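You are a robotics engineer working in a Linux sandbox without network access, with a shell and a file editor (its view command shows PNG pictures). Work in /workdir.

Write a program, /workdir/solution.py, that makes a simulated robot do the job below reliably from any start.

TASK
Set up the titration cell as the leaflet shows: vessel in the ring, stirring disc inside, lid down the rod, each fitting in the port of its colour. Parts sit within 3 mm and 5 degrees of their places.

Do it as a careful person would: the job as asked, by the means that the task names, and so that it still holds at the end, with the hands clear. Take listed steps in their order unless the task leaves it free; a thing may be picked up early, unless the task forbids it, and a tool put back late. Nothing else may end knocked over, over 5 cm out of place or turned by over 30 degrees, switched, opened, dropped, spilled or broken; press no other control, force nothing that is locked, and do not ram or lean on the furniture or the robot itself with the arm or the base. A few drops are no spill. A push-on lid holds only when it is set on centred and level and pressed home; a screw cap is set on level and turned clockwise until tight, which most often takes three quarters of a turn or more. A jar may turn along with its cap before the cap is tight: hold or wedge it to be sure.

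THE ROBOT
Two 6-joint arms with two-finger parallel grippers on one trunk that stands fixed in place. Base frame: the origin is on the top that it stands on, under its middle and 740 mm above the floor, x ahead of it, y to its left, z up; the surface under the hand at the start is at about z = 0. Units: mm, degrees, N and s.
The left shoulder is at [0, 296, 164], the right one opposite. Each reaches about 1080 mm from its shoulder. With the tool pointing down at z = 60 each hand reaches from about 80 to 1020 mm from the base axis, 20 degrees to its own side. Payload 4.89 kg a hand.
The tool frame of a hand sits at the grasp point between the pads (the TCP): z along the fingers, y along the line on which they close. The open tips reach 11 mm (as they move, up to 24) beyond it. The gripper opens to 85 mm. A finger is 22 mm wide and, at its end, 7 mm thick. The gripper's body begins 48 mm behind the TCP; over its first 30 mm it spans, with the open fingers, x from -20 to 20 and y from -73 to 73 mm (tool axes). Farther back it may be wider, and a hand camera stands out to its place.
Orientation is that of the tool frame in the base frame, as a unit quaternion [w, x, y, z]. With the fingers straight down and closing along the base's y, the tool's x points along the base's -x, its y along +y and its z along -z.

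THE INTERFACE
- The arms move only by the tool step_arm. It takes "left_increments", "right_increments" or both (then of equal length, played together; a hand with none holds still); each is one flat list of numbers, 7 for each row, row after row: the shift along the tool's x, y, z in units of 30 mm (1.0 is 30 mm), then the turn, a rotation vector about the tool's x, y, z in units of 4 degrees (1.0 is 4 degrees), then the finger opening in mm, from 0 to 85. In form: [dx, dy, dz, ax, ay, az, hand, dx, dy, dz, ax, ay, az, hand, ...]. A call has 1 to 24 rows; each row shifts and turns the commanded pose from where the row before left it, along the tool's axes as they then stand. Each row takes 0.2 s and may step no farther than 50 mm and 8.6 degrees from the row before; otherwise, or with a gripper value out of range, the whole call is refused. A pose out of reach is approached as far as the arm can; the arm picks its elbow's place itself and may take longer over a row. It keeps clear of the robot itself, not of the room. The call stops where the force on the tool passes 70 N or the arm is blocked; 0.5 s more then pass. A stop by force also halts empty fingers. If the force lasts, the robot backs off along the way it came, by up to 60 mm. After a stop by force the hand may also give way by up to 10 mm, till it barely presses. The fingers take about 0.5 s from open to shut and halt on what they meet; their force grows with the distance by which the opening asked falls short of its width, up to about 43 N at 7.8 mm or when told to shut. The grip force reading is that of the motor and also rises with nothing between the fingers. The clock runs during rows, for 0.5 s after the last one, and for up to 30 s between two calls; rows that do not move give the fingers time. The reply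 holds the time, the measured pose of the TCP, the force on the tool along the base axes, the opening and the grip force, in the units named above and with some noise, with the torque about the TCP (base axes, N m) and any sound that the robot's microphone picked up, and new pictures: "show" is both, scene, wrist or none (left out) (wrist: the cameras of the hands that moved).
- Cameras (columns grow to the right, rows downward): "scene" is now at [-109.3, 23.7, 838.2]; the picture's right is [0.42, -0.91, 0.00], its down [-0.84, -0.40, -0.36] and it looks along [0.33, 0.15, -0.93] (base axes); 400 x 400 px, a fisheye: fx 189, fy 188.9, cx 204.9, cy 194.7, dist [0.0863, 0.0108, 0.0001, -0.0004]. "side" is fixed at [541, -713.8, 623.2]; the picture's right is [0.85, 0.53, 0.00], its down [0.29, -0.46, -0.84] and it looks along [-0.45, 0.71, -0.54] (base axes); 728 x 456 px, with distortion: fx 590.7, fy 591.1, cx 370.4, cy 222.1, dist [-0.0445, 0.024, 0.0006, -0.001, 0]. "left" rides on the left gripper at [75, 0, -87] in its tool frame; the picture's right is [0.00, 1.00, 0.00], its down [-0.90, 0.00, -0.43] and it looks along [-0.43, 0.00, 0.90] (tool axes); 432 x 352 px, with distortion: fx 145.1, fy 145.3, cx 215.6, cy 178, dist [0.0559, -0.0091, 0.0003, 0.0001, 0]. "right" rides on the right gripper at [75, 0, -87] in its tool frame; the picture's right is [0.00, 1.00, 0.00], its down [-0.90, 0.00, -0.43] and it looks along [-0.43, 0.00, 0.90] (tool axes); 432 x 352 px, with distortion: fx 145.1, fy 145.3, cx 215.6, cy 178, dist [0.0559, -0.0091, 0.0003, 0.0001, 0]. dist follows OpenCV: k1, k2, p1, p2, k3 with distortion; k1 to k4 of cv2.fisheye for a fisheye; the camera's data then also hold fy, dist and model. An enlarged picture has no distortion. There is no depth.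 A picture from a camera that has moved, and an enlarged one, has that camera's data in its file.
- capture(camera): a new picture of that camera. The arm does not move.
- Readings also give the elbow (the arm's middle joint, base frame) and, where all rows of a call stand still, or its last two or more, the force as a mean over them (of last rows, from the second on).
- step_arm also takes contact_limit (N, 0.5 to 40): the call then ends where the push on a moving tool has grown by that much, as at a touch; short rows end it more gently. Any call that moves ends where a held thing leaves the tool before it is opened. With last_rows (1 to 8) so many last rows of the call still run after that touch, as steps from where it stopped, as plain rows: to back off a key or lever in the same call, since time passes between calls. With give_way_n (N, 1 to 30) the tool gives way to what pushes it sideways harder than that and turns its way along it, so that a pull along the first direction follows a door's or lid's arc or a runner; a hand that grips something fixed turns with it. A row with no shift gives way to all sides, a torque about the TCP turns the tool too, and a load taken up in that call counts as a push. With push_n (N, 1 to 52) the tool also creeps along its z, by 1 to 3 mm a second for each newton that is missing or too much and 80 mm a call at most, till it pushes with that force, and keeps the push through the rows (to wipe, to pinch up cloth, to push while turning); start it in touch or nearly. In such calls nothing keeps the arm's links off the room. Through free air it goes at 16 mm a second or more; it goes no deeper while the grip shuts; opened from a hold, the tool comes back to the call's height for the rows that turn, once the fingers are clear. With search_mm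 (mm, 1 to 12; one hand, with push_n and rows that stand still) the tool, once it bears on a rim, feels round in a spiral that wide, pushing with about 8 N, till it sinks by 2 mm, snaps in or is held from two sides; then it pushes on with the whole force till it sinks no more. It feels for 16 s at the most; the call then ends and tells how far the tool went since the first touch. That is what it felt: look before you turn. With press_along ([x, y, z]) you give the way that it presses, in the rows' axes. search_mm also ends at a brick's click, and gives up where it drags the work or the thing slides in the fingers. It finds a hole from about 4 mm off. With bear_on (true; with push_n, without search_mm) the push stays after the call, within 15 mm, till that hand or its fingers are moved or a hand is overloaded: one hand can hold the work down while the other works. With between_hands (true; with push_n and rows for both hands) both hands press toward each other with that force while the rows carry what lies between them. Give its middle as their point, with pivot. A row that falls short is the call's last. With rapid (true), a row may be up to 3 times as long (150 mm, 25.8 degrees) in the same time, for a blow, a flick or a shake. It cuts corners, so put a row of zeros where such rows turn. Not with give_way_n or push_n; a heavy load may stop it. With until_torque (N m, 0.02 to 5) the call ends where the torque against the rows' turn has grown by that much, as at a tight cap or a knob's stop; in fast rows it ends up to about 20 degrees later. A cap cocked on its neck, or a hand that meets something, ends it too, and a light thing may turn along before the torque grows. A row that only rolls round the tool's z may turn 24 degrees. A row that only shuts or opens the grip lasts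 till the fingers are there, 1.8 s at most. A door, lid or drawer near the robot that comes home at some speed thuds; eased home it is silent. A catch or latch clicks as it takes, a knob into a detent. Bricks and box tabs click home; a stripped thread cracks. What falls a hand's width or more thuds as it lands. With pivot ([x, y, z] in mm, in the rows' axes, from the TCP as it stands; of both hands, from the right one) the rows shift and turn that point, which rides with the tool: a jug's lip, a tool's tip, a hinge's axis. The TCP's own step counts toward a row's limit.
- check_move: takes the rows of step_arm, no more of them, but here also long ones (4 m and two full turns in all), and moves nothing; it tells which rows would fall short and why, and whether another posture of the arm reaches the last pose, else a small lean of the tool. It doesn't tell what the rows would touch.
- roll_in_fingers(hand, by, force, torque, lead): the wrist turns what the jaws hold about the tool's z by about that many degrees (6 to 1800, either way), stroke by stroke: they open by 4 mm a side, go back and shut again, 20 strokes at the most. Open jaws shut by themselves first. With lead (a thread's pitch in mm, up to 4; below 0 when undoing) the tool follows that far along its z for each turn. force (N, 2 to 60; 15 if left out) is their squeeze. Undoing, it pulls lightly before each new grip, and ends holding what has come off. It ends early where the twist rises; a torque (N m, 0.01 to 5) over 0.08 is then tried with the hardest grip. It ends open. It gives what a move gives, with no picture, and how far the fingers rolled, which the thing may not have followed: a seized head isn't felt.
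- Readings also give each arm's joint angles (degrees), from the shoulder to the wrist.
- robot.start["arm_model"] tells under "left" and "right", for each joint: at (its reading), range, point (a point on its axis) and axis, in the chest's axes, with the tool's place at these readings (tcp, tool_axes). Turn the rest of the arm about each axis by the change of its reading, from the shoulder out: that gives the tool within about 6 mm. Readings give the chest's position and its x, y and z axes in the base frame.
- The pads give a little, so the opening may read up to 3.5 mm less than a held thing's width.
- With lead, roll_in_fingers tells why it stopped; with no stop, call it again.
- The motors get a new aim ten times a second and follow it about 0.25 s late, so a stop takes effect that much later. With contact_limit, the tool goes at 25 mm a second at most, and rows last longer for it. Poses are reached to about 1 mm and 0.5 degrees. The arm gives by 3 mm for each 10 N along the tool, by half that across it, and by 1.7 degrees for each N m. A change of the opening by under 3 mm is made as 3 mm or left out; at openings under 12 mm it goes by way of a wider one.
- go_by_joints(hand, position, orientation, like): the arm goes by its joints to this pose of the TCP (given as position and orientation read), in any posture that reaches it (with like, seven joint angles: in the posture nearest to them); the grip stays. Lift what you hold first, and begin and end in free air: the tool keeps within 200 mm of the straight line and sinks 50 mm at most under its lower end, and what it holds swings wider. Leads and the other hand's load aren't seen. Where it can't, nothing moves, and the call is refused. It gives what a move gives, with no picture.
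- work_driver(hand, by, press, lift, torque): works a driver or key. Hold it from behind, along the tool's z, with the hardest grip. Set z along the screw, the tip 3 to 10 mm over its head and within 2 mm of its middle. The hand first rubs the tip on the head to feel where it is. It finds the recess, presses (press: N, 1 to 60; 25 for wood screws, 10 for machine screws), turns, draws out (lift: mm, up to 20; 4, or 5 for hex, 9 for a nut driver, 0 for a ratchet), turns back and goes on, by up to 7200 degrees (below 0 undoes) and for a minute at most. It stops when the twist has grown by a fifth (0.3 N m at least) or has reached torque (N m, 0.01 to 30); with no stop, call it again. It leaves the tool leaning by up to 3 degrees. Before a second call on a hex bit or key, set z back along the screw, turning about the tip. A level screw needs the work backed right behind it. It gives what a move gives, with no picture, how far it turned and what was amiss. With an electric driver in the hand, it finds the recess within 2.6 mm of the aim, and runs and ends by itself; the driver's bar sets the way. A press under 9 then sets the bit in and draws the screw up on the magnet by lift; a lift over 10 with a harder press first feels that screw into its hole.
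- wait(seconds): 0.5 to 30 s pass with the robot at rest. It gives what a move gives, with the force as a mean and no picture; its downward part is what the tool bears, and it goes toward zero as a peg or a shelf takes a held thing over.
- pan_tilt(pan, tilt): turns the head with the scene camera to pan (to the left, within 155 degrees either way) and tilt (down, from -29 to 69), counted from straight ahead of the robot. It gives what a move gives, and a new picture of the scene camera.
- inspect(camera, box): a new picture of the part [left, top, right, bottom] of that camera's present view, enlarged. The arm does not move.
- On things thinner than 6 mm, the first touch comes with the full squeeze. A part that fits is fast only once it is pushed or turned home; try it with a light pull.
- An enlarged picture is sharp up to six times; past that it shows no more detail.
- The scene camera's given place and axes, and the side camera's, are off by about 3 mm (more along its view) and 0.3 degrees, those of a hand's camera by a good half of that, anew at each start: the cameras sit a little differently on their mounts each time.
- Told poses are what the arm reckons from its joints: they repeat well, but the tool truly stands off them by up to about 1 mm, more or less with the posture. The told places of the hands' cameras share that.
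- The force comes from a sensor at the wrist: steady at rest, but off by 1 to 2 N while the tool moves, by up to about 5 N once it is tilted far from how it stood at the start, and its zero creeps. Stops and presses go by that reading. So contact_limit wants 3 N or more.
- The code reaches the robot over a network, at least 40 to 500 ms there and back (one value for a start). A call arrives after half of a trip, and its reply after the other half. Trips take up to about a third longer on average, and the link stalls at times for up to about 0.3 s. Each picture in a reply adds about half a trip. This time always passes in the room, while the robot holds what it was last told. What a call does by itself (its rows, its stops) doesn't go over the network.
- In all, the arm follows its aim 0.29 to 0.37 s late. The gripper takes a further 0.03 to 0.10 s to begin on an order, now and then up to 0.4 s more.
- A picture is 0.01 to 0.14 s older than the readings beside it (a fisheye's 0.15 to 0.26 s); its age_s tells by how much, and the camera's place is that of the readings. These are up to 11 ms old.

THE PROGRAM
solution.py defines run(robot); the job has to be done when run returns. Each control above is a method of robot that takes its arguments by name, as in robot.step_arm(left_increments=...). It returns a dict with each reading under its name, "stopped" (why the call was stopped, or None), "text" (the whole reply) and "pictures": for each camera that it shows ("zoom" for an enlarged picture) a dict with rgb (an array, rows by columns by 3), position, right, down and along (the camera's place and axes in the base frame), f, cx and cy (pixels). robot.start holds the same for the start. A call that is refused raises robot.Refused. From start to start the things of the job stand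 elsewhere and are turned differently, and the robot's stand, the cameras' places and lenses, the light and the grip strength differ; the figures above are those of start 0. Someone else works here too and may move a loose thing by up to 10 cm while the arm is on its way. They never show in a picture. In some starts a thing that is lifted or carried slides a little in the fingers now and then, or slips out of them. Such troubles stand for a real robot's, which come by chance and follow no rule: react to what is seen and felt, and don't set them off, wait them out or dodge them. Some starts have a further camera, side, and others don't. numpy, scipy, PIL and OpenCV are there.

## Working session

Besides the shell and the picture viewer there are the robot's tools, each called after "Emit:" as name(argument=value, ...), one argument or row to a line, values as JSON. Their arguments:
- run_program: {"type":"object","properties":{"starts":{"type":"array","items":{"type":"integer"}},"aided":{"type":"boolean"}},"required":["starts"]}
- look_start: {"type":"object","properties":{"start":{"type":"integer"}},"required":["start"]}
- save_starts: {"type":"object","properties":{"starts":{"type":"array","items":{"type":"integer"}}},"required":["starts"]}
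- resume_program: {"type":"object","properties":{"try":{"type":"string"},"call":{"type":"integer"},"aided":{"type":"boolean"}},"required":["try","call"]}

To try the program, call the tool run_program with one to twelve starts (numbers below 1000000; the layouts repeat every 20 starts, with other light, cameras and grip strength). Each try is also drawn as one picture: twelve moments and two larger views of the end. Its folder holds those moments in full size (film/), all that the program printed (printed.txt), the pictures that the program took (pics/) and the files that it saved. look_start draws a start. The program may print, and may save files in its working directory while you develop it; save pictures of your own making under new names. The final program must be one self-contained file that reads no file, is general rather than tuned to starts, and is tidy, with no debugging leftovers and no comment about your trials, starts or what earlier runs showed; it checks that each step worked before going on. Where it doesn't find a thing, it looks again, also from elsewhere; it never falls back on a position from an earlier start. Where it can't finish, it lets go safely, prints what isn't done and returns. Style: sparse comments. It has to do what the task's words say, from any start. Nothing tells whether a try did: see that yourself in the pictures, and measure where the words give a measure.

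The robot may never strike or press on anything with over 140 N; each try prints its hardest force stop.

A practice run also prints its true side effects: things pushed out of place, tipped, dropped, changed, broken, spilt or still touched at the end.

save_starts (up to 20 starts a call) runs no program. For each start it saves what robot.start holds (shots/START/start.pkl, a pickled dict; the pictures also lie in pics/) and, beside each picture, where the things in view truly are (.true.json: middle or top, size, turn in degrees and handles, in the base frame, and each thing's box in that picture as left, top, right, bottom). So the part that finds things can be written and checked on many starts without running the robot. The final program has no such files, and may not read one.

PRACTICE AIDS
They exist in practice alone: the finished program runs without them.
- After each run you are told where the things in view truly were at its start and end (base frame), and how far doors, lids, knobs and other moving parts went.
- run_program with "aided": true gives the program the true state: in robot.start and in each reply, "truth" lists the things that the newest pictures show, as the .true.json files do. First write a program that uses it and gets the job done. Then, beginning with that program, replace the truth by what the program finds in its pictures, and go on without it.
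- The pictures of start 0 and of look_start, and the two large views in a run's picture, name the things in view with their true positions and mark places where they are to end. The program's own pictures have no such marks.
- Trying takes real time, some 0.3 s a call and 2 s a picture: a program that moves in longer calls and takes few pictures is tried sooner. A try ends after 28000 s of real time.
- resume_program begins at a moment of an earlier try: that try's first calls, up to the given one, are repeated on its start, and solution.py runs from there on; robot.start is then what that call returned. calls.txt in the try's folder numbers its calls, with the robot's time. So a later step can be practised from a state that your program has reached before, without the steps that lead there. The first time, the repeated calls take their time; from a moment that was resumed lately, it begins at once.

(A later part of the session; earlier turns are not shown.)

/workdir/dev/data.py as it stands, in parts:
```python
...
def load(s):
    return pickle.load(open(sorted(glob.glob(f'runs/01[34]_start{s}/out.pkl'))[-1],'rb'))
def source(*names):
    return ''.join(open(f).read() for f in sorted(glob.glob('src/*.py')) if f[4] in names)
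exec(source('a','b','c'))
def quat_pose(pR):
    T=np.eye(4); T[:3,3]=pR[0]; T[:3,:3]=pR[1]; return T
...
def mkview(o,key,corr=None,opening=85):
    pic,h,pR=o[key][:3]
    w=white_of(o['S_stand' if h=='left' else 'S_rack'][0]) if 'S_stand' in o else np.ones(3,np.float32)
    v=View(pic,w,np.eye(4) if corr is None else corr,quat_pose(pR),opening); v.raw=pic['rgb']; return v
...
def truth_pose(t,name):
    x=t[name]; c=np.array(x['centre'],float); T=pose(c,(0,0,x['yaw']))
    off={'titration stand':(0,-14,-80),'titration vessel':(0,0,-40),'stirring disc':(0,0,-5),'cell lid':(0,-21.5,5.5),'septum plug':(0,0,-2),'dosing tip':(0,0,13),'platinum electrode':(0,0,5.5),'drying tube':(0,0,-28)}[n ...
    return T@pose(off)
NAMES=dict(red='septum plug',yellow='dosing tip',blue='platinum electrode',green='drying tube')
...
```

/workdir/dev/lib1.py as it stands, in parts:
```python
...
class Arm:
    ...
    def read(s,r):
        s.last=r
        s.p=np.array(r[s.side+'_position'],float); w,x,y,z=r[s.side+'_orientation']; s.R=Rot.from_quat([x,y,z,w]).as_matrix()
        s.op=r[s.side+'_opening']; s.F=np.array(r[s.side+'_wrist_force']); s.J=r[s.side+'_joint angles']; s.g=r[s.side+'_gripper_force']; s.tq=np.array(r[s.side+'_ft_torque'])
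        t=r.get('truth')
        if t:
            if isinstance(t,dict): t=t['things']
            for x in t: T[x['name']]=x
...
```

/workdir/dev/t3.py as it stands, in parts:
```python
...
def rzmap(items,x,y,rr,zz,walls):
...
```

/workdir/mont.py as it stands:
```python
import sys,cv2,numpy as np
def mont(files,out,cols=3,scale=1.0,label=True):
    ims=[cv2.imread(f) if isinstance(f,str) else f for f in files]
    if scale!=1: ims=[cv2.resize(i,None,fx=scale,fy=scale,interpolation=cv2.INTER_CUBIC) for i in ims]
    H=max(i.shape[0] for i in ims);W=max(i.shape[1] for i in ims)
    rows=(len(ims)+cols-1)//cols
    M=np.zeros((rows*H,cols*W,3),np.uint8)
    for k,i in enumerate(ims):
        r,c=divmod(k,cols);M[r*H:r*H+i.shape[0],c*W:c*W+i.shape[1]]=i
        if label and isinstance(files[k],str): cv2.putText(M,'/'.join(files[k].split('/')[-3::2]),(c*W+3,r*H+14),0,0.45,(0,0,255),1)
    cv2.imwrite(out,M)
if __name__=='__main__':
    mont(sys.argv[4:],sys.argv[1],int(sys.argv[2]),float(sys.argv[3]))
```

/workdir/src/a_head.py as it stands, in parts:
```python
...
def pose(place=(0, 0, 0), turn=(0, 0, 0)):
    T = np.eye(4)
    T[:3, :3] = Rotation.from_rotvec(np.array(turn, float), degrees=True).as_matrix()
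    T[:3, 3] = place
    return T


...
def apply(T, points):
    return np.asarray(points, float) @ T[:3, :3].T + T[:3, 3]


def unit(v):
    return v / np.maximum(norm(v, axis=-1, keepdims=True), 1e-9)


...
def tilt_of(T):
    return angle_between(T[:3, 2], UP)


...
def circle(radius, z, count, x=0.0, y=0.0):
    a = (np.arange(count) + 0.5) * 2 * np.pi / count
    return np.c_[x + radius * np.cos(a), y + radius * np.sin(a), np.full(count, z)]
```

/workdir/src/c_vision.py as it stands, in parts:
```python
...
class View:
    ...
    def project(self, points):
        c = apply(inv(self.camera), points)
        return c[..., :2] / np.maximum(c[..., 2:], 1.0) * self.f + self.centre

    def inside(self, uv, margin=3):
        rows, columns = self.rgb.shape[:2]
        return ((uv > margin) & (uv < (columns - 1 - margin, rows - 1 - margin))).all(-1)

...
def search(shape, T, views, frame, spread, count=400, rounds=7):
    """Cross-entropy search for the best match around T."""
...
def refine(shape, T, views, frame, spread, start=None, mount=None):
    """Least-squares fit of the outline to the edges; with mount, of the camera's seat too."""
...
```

```bash
cd /workdir && cat > src/b_shapes.py <<'E'
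# ------------------------------------------------------------------ models

class Shape:
    """A thing made of upright cylinders (x, y, radius, bottom, top), in its own frame.

    rings are the circles (x, y, radius, z) that show as edges, paint lists
    (colour, points, weight), and hiders are other things' cylinders that stand in the way.
    """

    def __init__(self, walls, rings, paint, middle, hiders=()):
        self.walls, self.rings, self.paint = list(walls), list(rings), list(paint)
        self.middle, self.hiders = np.array(middle, float), list(hiders)
        loops = [circle(r, z, int(12 + 1.5 * r), x, y) for x, y, r, z in self.rings]
        self.edges = np.vstack(loops)
        self.tangents = np.vstack([unit(np.cross(UP, loop - loop.mean(0))) for loop in loops])
        self.skin = np.vstack([circle(r, z, int(8 + r), x, y) for x, y, r, z0, z1 in self.walls
                               for z in np.linspace(z0, z1, 2 + int((z1 - z0) / 6))])

    def behind(self, hiders):
        return Shape(self.walls, self.rings, self.paint, self.middle, self.hiders + list(hiders))

    def shifted(self, by):
        dx, dy, dz = by
        return Shape([(x + dx, y + dy, r, z0 + dz, z1 + dz) for x, y, r, z0, z1 in self.walls],
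                     [(x + dx, y + dy, r, z + dz) for x, y, r, z in self.rings],
                     [(colour, np.add(spots, by), weight) for colour, spots, weight in self.paint],
                     self.middle + by)

    def outline(self, eye):
        """Points and tangents of the edges that can be seen from the eye."""
        points, tangents = [self.edges], [self.tangents]
        for x, y, r, z0, z1 in self.walls:
            away = np.hypot(eye[0] - x, eye[1] - y)
            if away > 1.2 * r and z1 - z0 > 5:
                z = np.linspace(z0 + 1.5, z1 - 1.5, 2 + int((z1 - z0) / 4))
                for side in (-1, 1):
                    a = np.arctan2(eye[1] - y, eye[0] - x) + side * np.arccos(r / away)
                    points.append(np.outer(z, UP) + (x + r * np.cos(a), y + r * np.sin(a), 0))
                    tangents.append(np.tile(UP, (len(z), 1)))
        points, tangents = np.vstack(points), np.vstack(tangents)
        keep = np.ones(len(points), bool)
        way = eye - points
        flat = (way[:, :2] ** 2).sum(1) + 1e-9
        for x, y, r, z0, z1 in self.walls + self.hiders:
            a, b = ((z - points[:, 2]) / (way[:, 2] + 1e-9) for z in (z0 + 0.2, z1 - 0.2))
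            first, last = np.maximum(np.minimum(a, b), 0), np.minimum(np.maximum(a, b), 1)
            start = points[:, :2] - (x, y)
            t = np.clip(-(start * way[:, :2]).sum(1) / flat, first, last)
            keep &= (first >= last) | (norm(start + t[:, None] * way[:, :2], axis=1) > r - 0.2)
        return points[keep], tangents[keep]


def lathe(walls, rings, paint, middle):
    return Shape([(0, 0) + w for w in walls], [(0, 0) + r for r in rings], paint, (0, 0, middle))


def fitting(colour, walls, rings, painted):
    radius = walls[0][0]
    inner = np.vstack([circle(0.7 * radius, z, 6) for z in painted])
    outer = circle(2.2 * radius, painted[0], 12)
    return lathe(walls, rings, [(colour, inner, 1.4), (colour, outer, -1)], walls[0][2] / 2)


def finger_reach(opening):
    """How far the finger tips reach beyond the TCP."""
    return 24 - 57 * (1 - np.sqrt(1 - (opening / 114 - 0.1) ** 2))


def hand_boxes(opening):
    """Boxes (low corner, high corner) around the hand in its tool frame: pads first, camera last."""
    h, tip = opening / 2, finger_reach(opening)
    finger = [((-11, h, tip - 38), (11, h + 8, tip)),
              ((-13.5, h + 5, tip - 42), (13.5, h + 14, tip - 18)),
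              ((-14, h, tip - 56), (14, min(h + 32, 73), tip - 42)),
              ((-20, min(h, 12), -48), (20, min(h + 45, 73), tip - 56))]
    both = [box for a, b in finger for box in ((a, b), ((a[0], -b[1], a[2]), (b[0], -a[1], b[2])))]
    body = [((-20, -73, -78), (20, 73, -48)), ((-42, -62, -280), (42, 62, -78))]
    return np.array(both + body + [((38, -25, -112), (98, 25, -68))], float)


class Part:
    """A part with the way to hold it and its seat in the stand's frame.

    It is pinched across its width at a height on its axis, with the tips overlap beyond
    that point. It travels entry from the mouth of its seat to the seat.
    """

    def __init__(self, name, shape, width, pinch, overlap, seat, entry):
        self.name, self.shape, self.seat, self.entry = name, shape, pose(seat), entry
        self.width, self.pinch, self.overlap = width, pinch, overlap
        self.gape = min(85, width + 14 + width // 5)
        self.bottom = shape.skin[:, 2].min()
        self.socketed = shape.behind([(0, 0, 40, -70, 0)])


# The stand's frame lies on the table under the ring's middle, with y towards the rod.
ROD, ROD_TOP, STAND_TOP, RIM_TOP, LID_TOP = 66.0, 160.0, 46.0, 126.0, 138.0
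RACK_TOP = 74.0
PORTS = {'red': (-12.5, -12.5), 'yellow': (12.5, -12.5),
         'blue': (-12.5, 12.5), 'green': (12.5, 12.5)}

STAND = Shape(
    walls=[(0, 0, 38, STAND_TOP, 61), (0, ROD, 5, STAND_TOP, ROD_TOP - 1.5)],
    rings=[(0, 0, 38, 61), (0, 0, 38, STAND_TOP), (0, 0, 32.7, 61),
           (0, ROD, 3.5, ROD_TOP), (0, ROD, 5, STAND_TOP)],
    paint=[('teal', circle(35.3, 61, 16), 0.9), ('teal', circle(47, 50, 12), -0.7),
           ('light', [(x, y, STAND_TOP) for x in (-38, -22, 22, 38) for y in (58, 74)], 0.8),
           ('light', [(x, y, STAND_TOP) for x in (-38, -22, 22, 38) for y in (-68, -80)], -0.8)],
    middle=(0, 0, 61))
STAND_BASE = np.array([(x, y, z) for x in range(-50, 51, 10) for y in range(-56, 85, 10)
                       for z in (10, 22, 34, STAND_TOP) if z == STAND_TOP or abs(x) == 50
                       or y in (-56, 84)])

VESSEL = Part('vessel', lathe(
    [(30, 0.5, 80)], [(30, 80), (27, 79), (30, 0.5)],
    [('glass', np.vstack([circle(12, 70, 6), circle(26, 78, 16), circle(20, 30, 8)]), 1.4),
     ('glass', circle(44, 70, 16), -0.7)], 45),
    width=60, pinch=63, overlap=16, seat=(0, 0, STAND_TOP), entry=15)
DISC = Part('stirring disc', lathe(
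    [(11, 1, 9), (10, 0, 10)], [(10, 10), (11, 9), (11, 6), (11, 4), (11, 1), (10, 0)],
    [('light', np.vstack([circle(6, 10, 6), circle(6, 0, 6)]), 3.5),
     ('light', circle(19, 5, 12), -3.5)], 5),
    width=22, pinch=5, overlap=2.5, seat=(0, 0, 50), entry=RIM_TOP - 50)
LID = Part('lid', Shape(
    [(0, 0, 35, -12, -0.3), (0, ROD, 12, -12, 7.7), (0, 0, 26, -19, -15)],
    [xy + (r, 0) for xy in PORTS.values() for r in (10.87, 6.4)]
    + [(0, 0, 35, -0.3), (0, ROD, 12, 7.7), (0, ROD, 5.45, 7.7)],
    [(colour, circle(8.6, 0, 8, *xy), 0.3) for colour, xy in PORTS.items()], (0, 0, -6)),
    width=70, pinch=-6, overlap=6, seat=(0, 0, LID_TOP), entry=34)
PLUG = Part('septum plug', fitting(
    'red', [(8, 0, 18), (5, -13, 0)], [(8, 0), (8, 18), (4, 18), (5, -13)], (16, 11, 6)),
    width=16, pinch=11, overlap=8, seat=PORTS['red'] + (LID_TOP,), entry=14)
TIP = Part('dosing tip', fitting(
    'yellow', [(7, 0, 28), (3, 28, 32), (4.7, -17, 0), (2, -58, -18)],
    [(7, 0), (7, 28), (3, 32), (4.7, -17), (2, -58)], (26, 17, 8)),
    width=14, pinch=19, overlap=9, seat=PORTS['yellow'] + (LID_TOP,), entry=58)
ELECTRODE = Part('platinum electrode', fitting(
    'blue', [(7.5, 0, 44), (4, 44, 50), (4.7, -57, 0)],
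    [(7.5, 0), (7.5, 44), (4, 50), (4.7, -57)], (40, 24, 8)),
    width=15, pinch=34, overlap=10, seat=PORTS['blue'] + (LID_TOP,), entry=61)
TUBE = Part('drying tube', fitting(
    'green', [(8.5, 58, 70), (8, 0, 58), (4.7, -15, 0)],
    [(8, 0), (8, 10), (8.5, 58), (8.5, 70), (6.5, 72), (4.7, -15)], (70, 63, 5)),
    width=17, pinch=58, overlap=12, seat=PORTS['green'] + (LID_TOP,), entry=16)
FITTINGS = [PLUG, TIP, ELECTRODE, TUBE]
PARTS = [VESSEL, DISC, LID] + FITTINGS


E
python3 - <<'E'
import sys; sys.path.insert(0,'dev')
s=open('dev/data.py').read()
s=s.replace("exec(source('a','b','c'))","exec(source('a','b','c'))\nFIT=dict(zip(('red','yellow','blue','green'),FITTINGS))")
open('dev/data.py','w').write(s)
E
cat > dev/t6.py <<'E'
import sys; sys.path.insert(0,'dev')
from data import *
from t3 import rzmap
# in-rack fits with a jointly fitted mount, then (r,z) maps
items={c:[] for c in FIT}
for s in range(20,40):
    o=load(s); V=[mkview(o,k) for k in (('rack',0),('rack',1),('red',0),('yellow',0))]
    P={c:truth_pose(o['truth'],NAMES[c]) for c in FIT}
    T0=P['red']; sh=[FIT[c].shape.shifted(apply(inv(T0),P[c][:3,3])) for c in FIT]
    rack=Shape(sum((x.walls for x in sh),[]),sum((x.rings for x in sh),[]),sum((x.paint for x in sh),[]),(0,0,20),[(0,0,150,-70,0)])
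    T=search(rack,T0,V,pose(T0[:3,3]),(2,2,2,0,0,1)); T[2,3]=74
    T=refine(rack,T,V,pose(T0[:3,3]),(3,3,.01,0,0,1),mount=(2,2,3,.1,.1,.1))
    line=''
    for c in FIT:
        Tc,g=fit(FIT[c].socketed,T@inv(T0)@P[c],V[:2],(1,1,1,2,2,0)); line+=f' {c} z{Tc[2,3]:.1f} t{tilt_of(Tc):.1f} g{g:.2f}'
        Tc,g=fit(FIT[c].socketed,T@inv(T0)@P[c],V[:2],(1,1,0,0,0,0))
        items[c]+=[(v,Tc) for v in V if v.inside(v.project(Tc[:3,3]),60)]
    print(s,line)
A=np.arange
mont([rzmap(items['red'],0,0,A(2,10,.1),A(10,23,.1),0),rzmap(items['yellow'],0,0,A(1,9,.1),A(23,36,.1),0),rzmap(items['blue'],0,0,A(1,9,.1),A(40,53,.1),0),rzmap(items['green'],0,0,A(3,11,.1),A(64,77,.1),0),rzmap(items['green'],0,0,A(3,11,.1),A(52,65,.1),0),rzmap(items['green'],0,0,A(3,11,.1),A(-1,12,.1),0)],'v/a.png',6)
E
python3 dev/t6.py
```

```text
20  red z73.8 t0.5 g0.92 yellow z76.0 t2.1 g0.86 blue z73.5 t0.7 g0.81 green z73.7 t0.4 g0.82
21  red z73.7 t0.3 g0.93 yellow z75.4 t2.6 g0.83 blue z73.2 t0.7 g0.84 green z73.5 t0.3 g0.82
22  red z73.8 t0.2 g0.92 yellow z75.7 t3.0 g0.87 blue z73.3 t0.4 g0.80 green z73.7 t0.4 g0.74
23  red z73.9 t0.5 g0.89 yellow z75.2 t3.0 g0.73 blue z73.7 t0.5 g0.79 green z73.7 t0.2 g0.79
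24  red z74.0 t0.6 g0.91 yellow z75.6 t3.3 g0.82 blue z74.0 t0.5 g0.82 green z73.9 t0.2 g0.80
25  red z73.7 t0.1 g0.90 yellow z75.3 t2.6 g0.75 blue z73.5 t0.5 g0.81 green z73.8 t0.2 g0.76
26  red z73.6 t0.2 g0.93 yellow z74.8 t2.8 g0.82 blue z73.7 t0.6 g0.83 green z73.4 t0.3 g0.82
27  red z73.7 t0.4 g0.91 yellow z75.4 t2.5 g0.74 blue z73.6 t0.6 g0.78 green z73.6 t0.2 g0.73
28  red z73.7 t0.1 g0.93 yellow z75.7 t2.7 g0.87 blue z73.5 t0.6 g0.81 green z73.8 t0.0 g0.81
29  red z73.7 t0.5 g0.91 yellow z75.6 t2.8 g0.83 blue z73.2 t0.6 g0.80 green z73.9 t0.3 g0.77
30  red z73.5 t0.1 g0.94 yellow z75.3 t2.9 g0.85 blue z73.1 t0.3 g0.84 green z73.5 t0.2 g0.84
31  red z73.0 t1.2 g0.92 yellow z75.4 t1.4 g0.85 blue z73.1 t0.8 g0.79 green z73.7 t0.3 g0.73
32  red z73.5 t0.4 g0.94 yellow z75.0 t2.6 g0.85 blue z73.6 t0.5 g0.83 green z73.3 t0.1 g0.83
33  red z73.8 t0.7 g0.91 yellow z75.5 t3.1 g0.77 blue z73.9 t0.4 g0.83 green z73.6 t0.3 g0.76
34  red z73.5 t0.4 g0.93 yellow z75.6 t3.1 g0.82 blue z73.8 t0.3 g0.82 green z73.8 t0.1 g0.75
35  red z73.6 t0.1 g0.93 yellow z75.7 t1.9 g0.84 blue z73.3 t0.4 g0.83 green z73.9 t0.2 g0.81
36  red z73.7 t0.2 g0.94 yellow z75.4 t2.5 g0.87 blue z73.6 t0.5 g0.85 green z73.7 t0.3 g0.85
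37  red z73.5 t0.6 g0.93 yellow z74.8 t2.6 g0.78 blue z73.5 t0.7 g0.82 green z73.4 t0.2 g0.76
38  red z73.9 t0.4 g0.94 yellow z75.5 t2.7 g0.85 blue z73.4 t0.6 g0.82 green z73.9 t0.3 g0.79
39  red z73.4 t0.3 g0.94 yellow z75.7 t2.3 g0.88 blue z73.0 t0.3 g0.84 green z73.7 t0.3 g0.83
```

View /workdir/v/a.png

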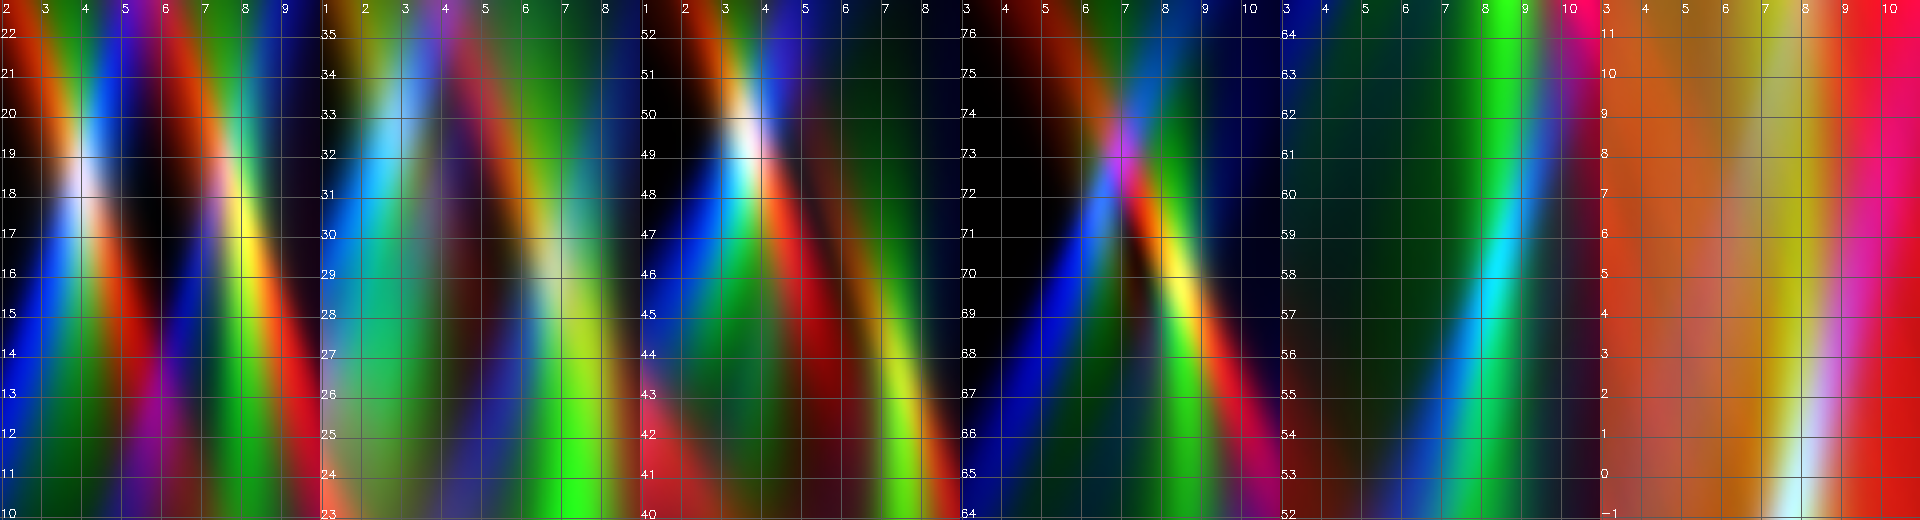

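```bash
cd /workdir && ls -la . src dev && cat src/a_head.py src/b_shapes.py
```

```text
.:
total 44
drwxr-xr-x  9 agent agent 4096 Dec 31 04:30 .
drwxr-xr-x 22 root  root  4096 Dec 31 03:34 ..
drwxr-xr-x  2 agent agent 4096 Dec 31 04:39 dev
-rw-r--r--  1 agent agent  741 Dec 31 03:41 mont.py
drwxr-xr-x  2 agent agent 4096 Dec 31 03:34 pics
drwxr-xr-x 35 agent agent 4096 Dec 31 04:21 runs
drwxr-xr-x 22 agent agent 4096 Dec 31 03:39 shots
-rw-r--r--  1 agent agent 4017 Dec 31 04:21 solution.py
drwxr-xr-x  2 agent agent 4096 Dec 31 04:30 src
drwxr-xr-x  3 agent agent 4096 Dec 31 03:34 start0
drwxr-xr-x  2 agent agent 4096 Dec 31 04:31 v

dev:
total 128
drwxr-xr-x 2 agent agent 4096 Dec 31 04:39 .
drwxr-xr-x 9 agent agent 4096 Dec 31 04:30 ..
-rw-r--r-- 1 agent agent 3362 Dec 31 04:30 cal.pkl
-rw-r--r-- 1 agent agent 1932 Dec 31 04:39 data.py
-rw-r--r-- 1 agent agent 1154 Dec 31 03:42 e1.py
-rw-r--r-- 1 agent agent 1298 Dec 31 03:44 e2.py
-rw-r--r-- 1 agent agent 1844 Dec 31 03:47 e3.py
-rw-r--r-- 1 agent agent 1051 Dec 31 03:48 e4.py
-rw-r--r-- 1 agent agent 4607 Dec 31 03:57 e5.py
-rw-r--r-- 1 agent agent 1187 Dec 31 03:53 e6.py
-rw-r--r-- 1 agent agent  922 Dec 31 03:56 e7.py
-rw-r--r-- 1 agent agent 2056 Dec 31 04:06 e8.py
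-rw-r--r-- 1 agent agent 6772 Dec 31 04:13 e9.py
-rw-r--r-- 1 agent agent 3362 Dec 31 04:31 fit_disc.pkl
-rw-r--r-- 1 agent agent 3362 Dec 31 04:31 fit_lid.pkl
-rw-r--r-- 1 agent agent 3362 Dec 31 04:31 fit_vessel.pkl
-rw-r--r-- 1 agent agent 1936 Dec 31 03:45 geo1.py
-rw-r--r-- 1 agent agent 3622 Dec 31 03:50 geo2.py
-rw-r--r-- 1 agent agent 2299 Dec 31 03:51 geo3.py
-rw-r--r-- 1 agent agent 2734 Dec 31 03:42 lib0.py
-rw-r--r-- 1 agent agent 3402 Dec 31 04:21 lib1.py
-rw-r--r-- 1 agent agent  481 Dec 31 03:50 q.pkl
-rw-r--r-- 1 agent agent  365 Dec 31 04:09 show.py
-rw-r--r-- 1 agent agent  254 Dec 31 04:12 show2.py
-rw-r--r-- 1 agent agent  601 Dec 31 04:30 t1.py
-rw-r--r-- 1 agent agent  926 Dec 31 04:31 t2.py
-rw-r--r-- 1 agent agent 2445 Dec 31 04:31 t3.py
-rw-r--r-- 1 agent agent 1355 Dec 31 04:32 t4.py
-rw-r--r-- 1 agent agent  816 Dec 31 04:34 t5.py
-rw-r--r-- 1 agent agent 1337 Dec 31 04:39 t6.py

src:
total 32
drwxr-xr-x 2 agent agent  4096 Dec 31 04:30 .
drwxr-xr-x 9 agent agent  4096 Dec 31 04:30 ..
-rw-r--r-- 1 agent agent  1554 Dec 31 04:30 a_head.py
-rw-r--r-- 1 agent agent  7801 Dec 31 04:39 b_shapes.py
-rw-r--r-- 1 agent agent 11063 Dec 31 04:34 c_vision.py
"""Sets up the titration cell: vessel, stirring disc, lid and the four fittings.

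Things are found by matching outlines and colours of simple models in the hand
cameras' pictures. Poses are 4 x 4 matrices in the base frame; mm and degrees.
"""
import cv2
import numpy as np
from numpy.linalg import inv, norm
from scipy.spatial.transform import Rotation

UP = np.array([0.0, 0.0, 1.0])


class Trouble(Exception):
    """A step did not go as planned; it may be tried again."""


# ---------------------------------------------------------------- geometry

def pose(place=(0, 0, 0), turn=(0, 0, 0)):
    T = np.eye(4)
    T[:3, :3] = Rotation.from_rotvec(np.array(turn, float), degrees=True).as_matrix()
    T[:3, 3] = place
    return T


def spin(angle):
    return pose(turn=(0, 0, angle))


def pitch(angle):
    return pose(turn=(0, angle, 0))


def rise(height):
    return pose((0, 0, height))


def apply(T, points):
    return np.asarray(points, float) @ T[:3, :3].T + T[:3, 3]


def unit(v):
    return v / np.maximum(norm(v, axis=-1, keepdims=True), 1e-9)


def angle_between(a, b):
    return np.degrees(np.arctan2(norm(np.cross(a, b)), np.dot(a, b)))


def tilt_of(T):
    return angle_between(T[:3, 2], UP)


def heading_of(T):
    return np.degrees(np.arctan2(T[1, 0] - T[0, 1], T[0, 0] + T[1, 1]))


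def wrap(angle):
    return (angle + 180) % 360 - 180


def circle(radius, z, count, x=0.0, y=0.0):
    a = (np.arange(count) + 0.5) * 2 * np.pi / count
    return np.c_[x + radius * np.cos(a), y + radius * np.sin(a), np.full(count, z)]


# ------------------------------------------------------------------ models

class Shape:
    """A thing made of upright cylinders (x, y, radius, bottom, top), in its own frame.

    rings are the circles (x, y, radius, z) that show as edges, paint lists
    (colour, points, weight), and hiders are other things' cylinders that stand in the way.
    """

    def __init__(self, walls, rings, paint, middle, hiders=()):
        self.walls, self.rings, self.paint = list(walls), list(rings), list(paint)
        self.middle, self.hiders = np.array(middle, float), list(hiders)
        loops = [circle(r, z, int(12 + 1.5 * r), x, y) for x, y, r, z in self.rings]
        self.edges = np.vstack(loops)
        self.tangents = np.vstack([unit(np.cross(UP, loop - loop.mean(0))) for loop in loops])
        self.skin = np.vstack([circle(r, z, int(8 + r), x, y) for x, y, r, z0, z1 in self.walls
                               for z in np.linspace(z0, z1, 2 + int((z1 - z0) / 6))])

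    def behind(self, hiders):
        return Shape(self.walls, self.rings, self.paint, self.middle, self.hiders + list(hiders))

    def shifted(self, by):
        dx, dy, dz = by
        return Shape([(x + dx, y + dy, r, z0 + dz, z1 + dz) for x, y, r, z0, z1 in self.walls],
                     [(x + dx, y + dy, r, z + dz) for x, y, r, z in self.rings],
                     [(colour, np.add(spots, by), weight) for colour, spots, weight in self.paint],
                     self.middle + by)

    def outline(self, eye):
        """Points and tangents of the edges that can be seen from the eye."""
        points, tangents = [self.edges], [self.tangents]
        for x, y, r, z0, z1 in self.walls:
            away = np.hypot(eye[0] - x, eye[1] - y)
            if away > 1.2 * r and z1 - z0 > 5:
                z = np.linspace(z0 + 1.5, z1 - 1.5, 2 + int((z1 - z0) / 4))
                for side in (-1, 1):
                    a = np.arctan2(eye[1] - y, eye[0] - x) + side * np.arccos(r / away)
                    points.append(np.outer(z, UP) + (x + r * np.cos(a), y + r * np.sin(a), 0))
                    tangents.append(np.tile(UP, (len(z), 1)))
        points, tangents = np.vstack(points), np.vstack(tangents)
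        keep = np.ones(len(points), bool)
        way = eye - points
        flat = (way[:, :2] ** 2).sum(1) + 1e-9
        for x, y, r, z0, z1 in self.walls + self.hiders:
            a, b = ((z - points[:, 2]) / (way[:, 2] + 1e-9) for z in (z0 + 0.2, z1 - 0.2))
            first, last = np.maximum(np.minimum(a, b), 0), np.minimum(np.maximum(a, b), 1)
            start = points[:, :2] - (x, y)
            t = np.clip(-(start * way[:, :2]).sum(1) / flat, first, last)
            keep &= (first >= last) | (norm(start + t[:, None] * way[:, :2], axis=1) > r - 0.2)
        return points[keep], tangents[keep]


def lathe(walls, rings, paint, middle):
    return Shape([(0, 0) + w for w in walls], [(0, 0) + r for r in rings], paint, (0, 0, middle))


def fitting(colour, walls, rings, painted):
    radius = walls[0][0]
    inner = np.vstack([circle(0.7 * radius, z, 6) for z in painted])
    outer = circle(2.2 * radius, painted[0], 12)
    return lathe(walls, rings, [(colour, inner, 1.4), (colour, outer, -1)], walls[0][2] / 2)


def finger_reach(opening):
    """How far the finger tips reach beyond the TCP."""
    return 24 - 57 * (1 - np.sqrt(1 - (opening / 114 - 0.1) ** 2))


def hand_boxes(opening):
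    """Boxes (low corner, high corner) around the hand in its tool frame: pads first, camera last."""
    h, tip = opening / 2, finger_reach(opening)
    finger = [((-11, h, tip - 38), (11, h + 8, tip)),
              ((-13.5, h + 5, tip - 42), (13.5, h + 14, tip - 18)),
              ((-14, h, tip - 56), (14, min(h + 32, 73), tip - 42)),
              ((-20, min(h, 12), -48), (20, min(h + 45, 73), tip - 56))]
    both = [box for a, b in finger for box in ((a, b), ((a[0], -b[1], a[2]), (b[0], -a[1], b[2])))]
    body = [((-20, -73, -78), (20, 73, -48)), ((-42, -62, -280), (42, 62, -78))]
    return np.array(both + body + [((38, -25, -112), (98, 25, -68))], float)


class Part:
    """A part with the way to hold it and its seat in the stand's frame.

    It is pinched across its width at a height on its axis, with the tips overlap beyond
    that point. It travels entry from the mouth of its seat to the seat.
    """

    def __init__(self, name, shape, width, pinch, overlap, seat, entry):
        self.name, self.shape, self.seat, self.entry = name, shape, pose(seat), entry
        self.width, self.pinch, self.overlap = width, pinch, overlap
        self.gape = min(85, width + 14 + width // 5)
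        self.bottom = shape.skin[:, 2].min()
        self.socketed = shape.behind([(0, 0, 40, -70, 0)])


# The stand's frame lies on the table under the ring's middle, with y towards the rod.
ROD, ROD_TOP, STAND_TOP, RIM_TOP, LID_TOP = 66.0, 160.0, 46.0, 126.0, 138.0
RACK_TOP = 74.0
PORTS = {'red': (-12.5, -12.5), 'yellow': (12.5, -12.5),
         'blue': (-12.5, 12.5), 'green': (12.5, 12.5)}

STAND = Shape(
    walls=[(0, 0, 38, STAND_TOP, 61), (0, ROD, 5, STAND_TOP, ROD_TOP - 1.5)],
    rings=[(0, 0, 38, 61), (0, 0, 38, STAND_TOP), (0, 0, 32.7, 61),
           (0, ROD, 3.5, ROD_TOP), (0, ROD, 5, STAND_TOP)],
    paint=[('teal', circle(35.3, 61, 16), 0.9), ('teal', circle(47, 50, 12), -0.7),
           ('light', [(x, y, STAND_TOP) for x in (-38, -22, 22, 38) for y in (58, 74)], 0.8),
           ('light', [(x, y, STAND_TOP) for x in (-38, -22, 22, 38) for y in (-68, -80)], -0.8)],
    middle=(0, 0, 61))
STAND_BASE = np.array([(x, y, z) for x in range(-50, 51, 10) for y in range(-56, 85, 10)
                       for z in (10, 22, 34, STAND_TOP) if z == STAND_TOP or abs(x) == 50
                       or y in (-56, 84)])

VESSEL = Part('vessel', lathe(
    [(30, 0.5, 80)], [(30, 80), (27, 79), (30, 0.5)],
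    [('glass', np.vstack([circle(12, 70, 6), circle(26, 78, 16), circle(20, 30, 8)]), 1.4),
     ('glass', circle(44, 70, 16), -0.7)], 45),
    width=60, pinch=63, overlap=16, seat=(0, 0, STAND_TOP), entry=15)
DISC = Part('stirring disc', lathe(
    [(11, 1, 9), (10, 0, 10)], [(10, 10), (11, 9), (11, 6), (11, 4), (11, 1), (10, 0)],
    [('light', np.vstack([circle(6, 10, 6), circle(6, 0, 6)]), 3.5),
     ('light', circle(19, 5, 12), -3.5)], 5),
    width=22, pinch=5, overlap=2.5, seat=(0, 0, 50), entry=RIM_TOP - 50)
LID = Part('lid', Shape(
    [(0, 0, 35, -12, -0.3), (0, ROD, 12, -12, 7.7), (0, 0, 26, -19, -15)],
    [xy + (r, 0) for xy in PORTS.values() for r in (10.87, 6.4)]
    + [(0, 0, 35, -0.3), (0, ROD, 12, 7.7), (0, ROD, 5.45, 7.7)],
    [(colour, circle(8.6, 0, 8, *xy), 0.3) for colour, xy in PORTS.items()], (0, 0, -6)),
    width=70, pinch=-6, overlap=6, seat=(0, 0, LID_TOP), entry=34)
PLUG = Part('septum plug', fitting(
    'red', [(8, 0, 18), (5, -13, 0)], [(8, 0), (8, 18), (4, 18), (5, -13)], (16, 11, 6)),
    width=16, pinch=11, overlap=8, seat=PORTS['red'] + (LID_TOP,), entry=14)
TIP = Part('dosing tip', fitting(
    'yellow', [(7, 0, 28), (3, 28, 32), (4.7, -17, 0), (2, -58, -18)],
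    [(7, 0), (7, 28), (3, 32), (4.7, -17), (2, -58)], (26, 17, 8)),
    width=14, pinch=19, overlap=9, seat=PORTS['yellow'] + (LID_TOP,), entry=58)
ELECTRODE = Part('platinum electrode', fitting(
    'blue', [(7.5, 0, 44), (4, 44, 50), (4.7, -57, 0)],
    [(7.5, 0), (7.5, 44), (4, 50), (4.7, -57)], (40, 24, 8)),
    width=15, pinch=34, overlap=10, seat=PORTS['blue'] + (LID_TOP,), entry=61)
TUBE = Part('drying tube', fitting(
    'green', [(8.5, 58, 70), (8, 0, 58), (4.7, -15, 0)],
    [(8, 0), (8, 10), (8.5, 58), (8.5, 70), (6.5, 72), (4.7, -15)], (70, 63, 5)),
    width=17, pinch=58, overlap=12, seat=PORTS['green'] + (LID_TOP,), entry=16)
FITTINGS = [PLUG, TIP, ELECTRODE, TUBE]
PARTS = [VESSEL, DISC, LID] + FITTINGS
```

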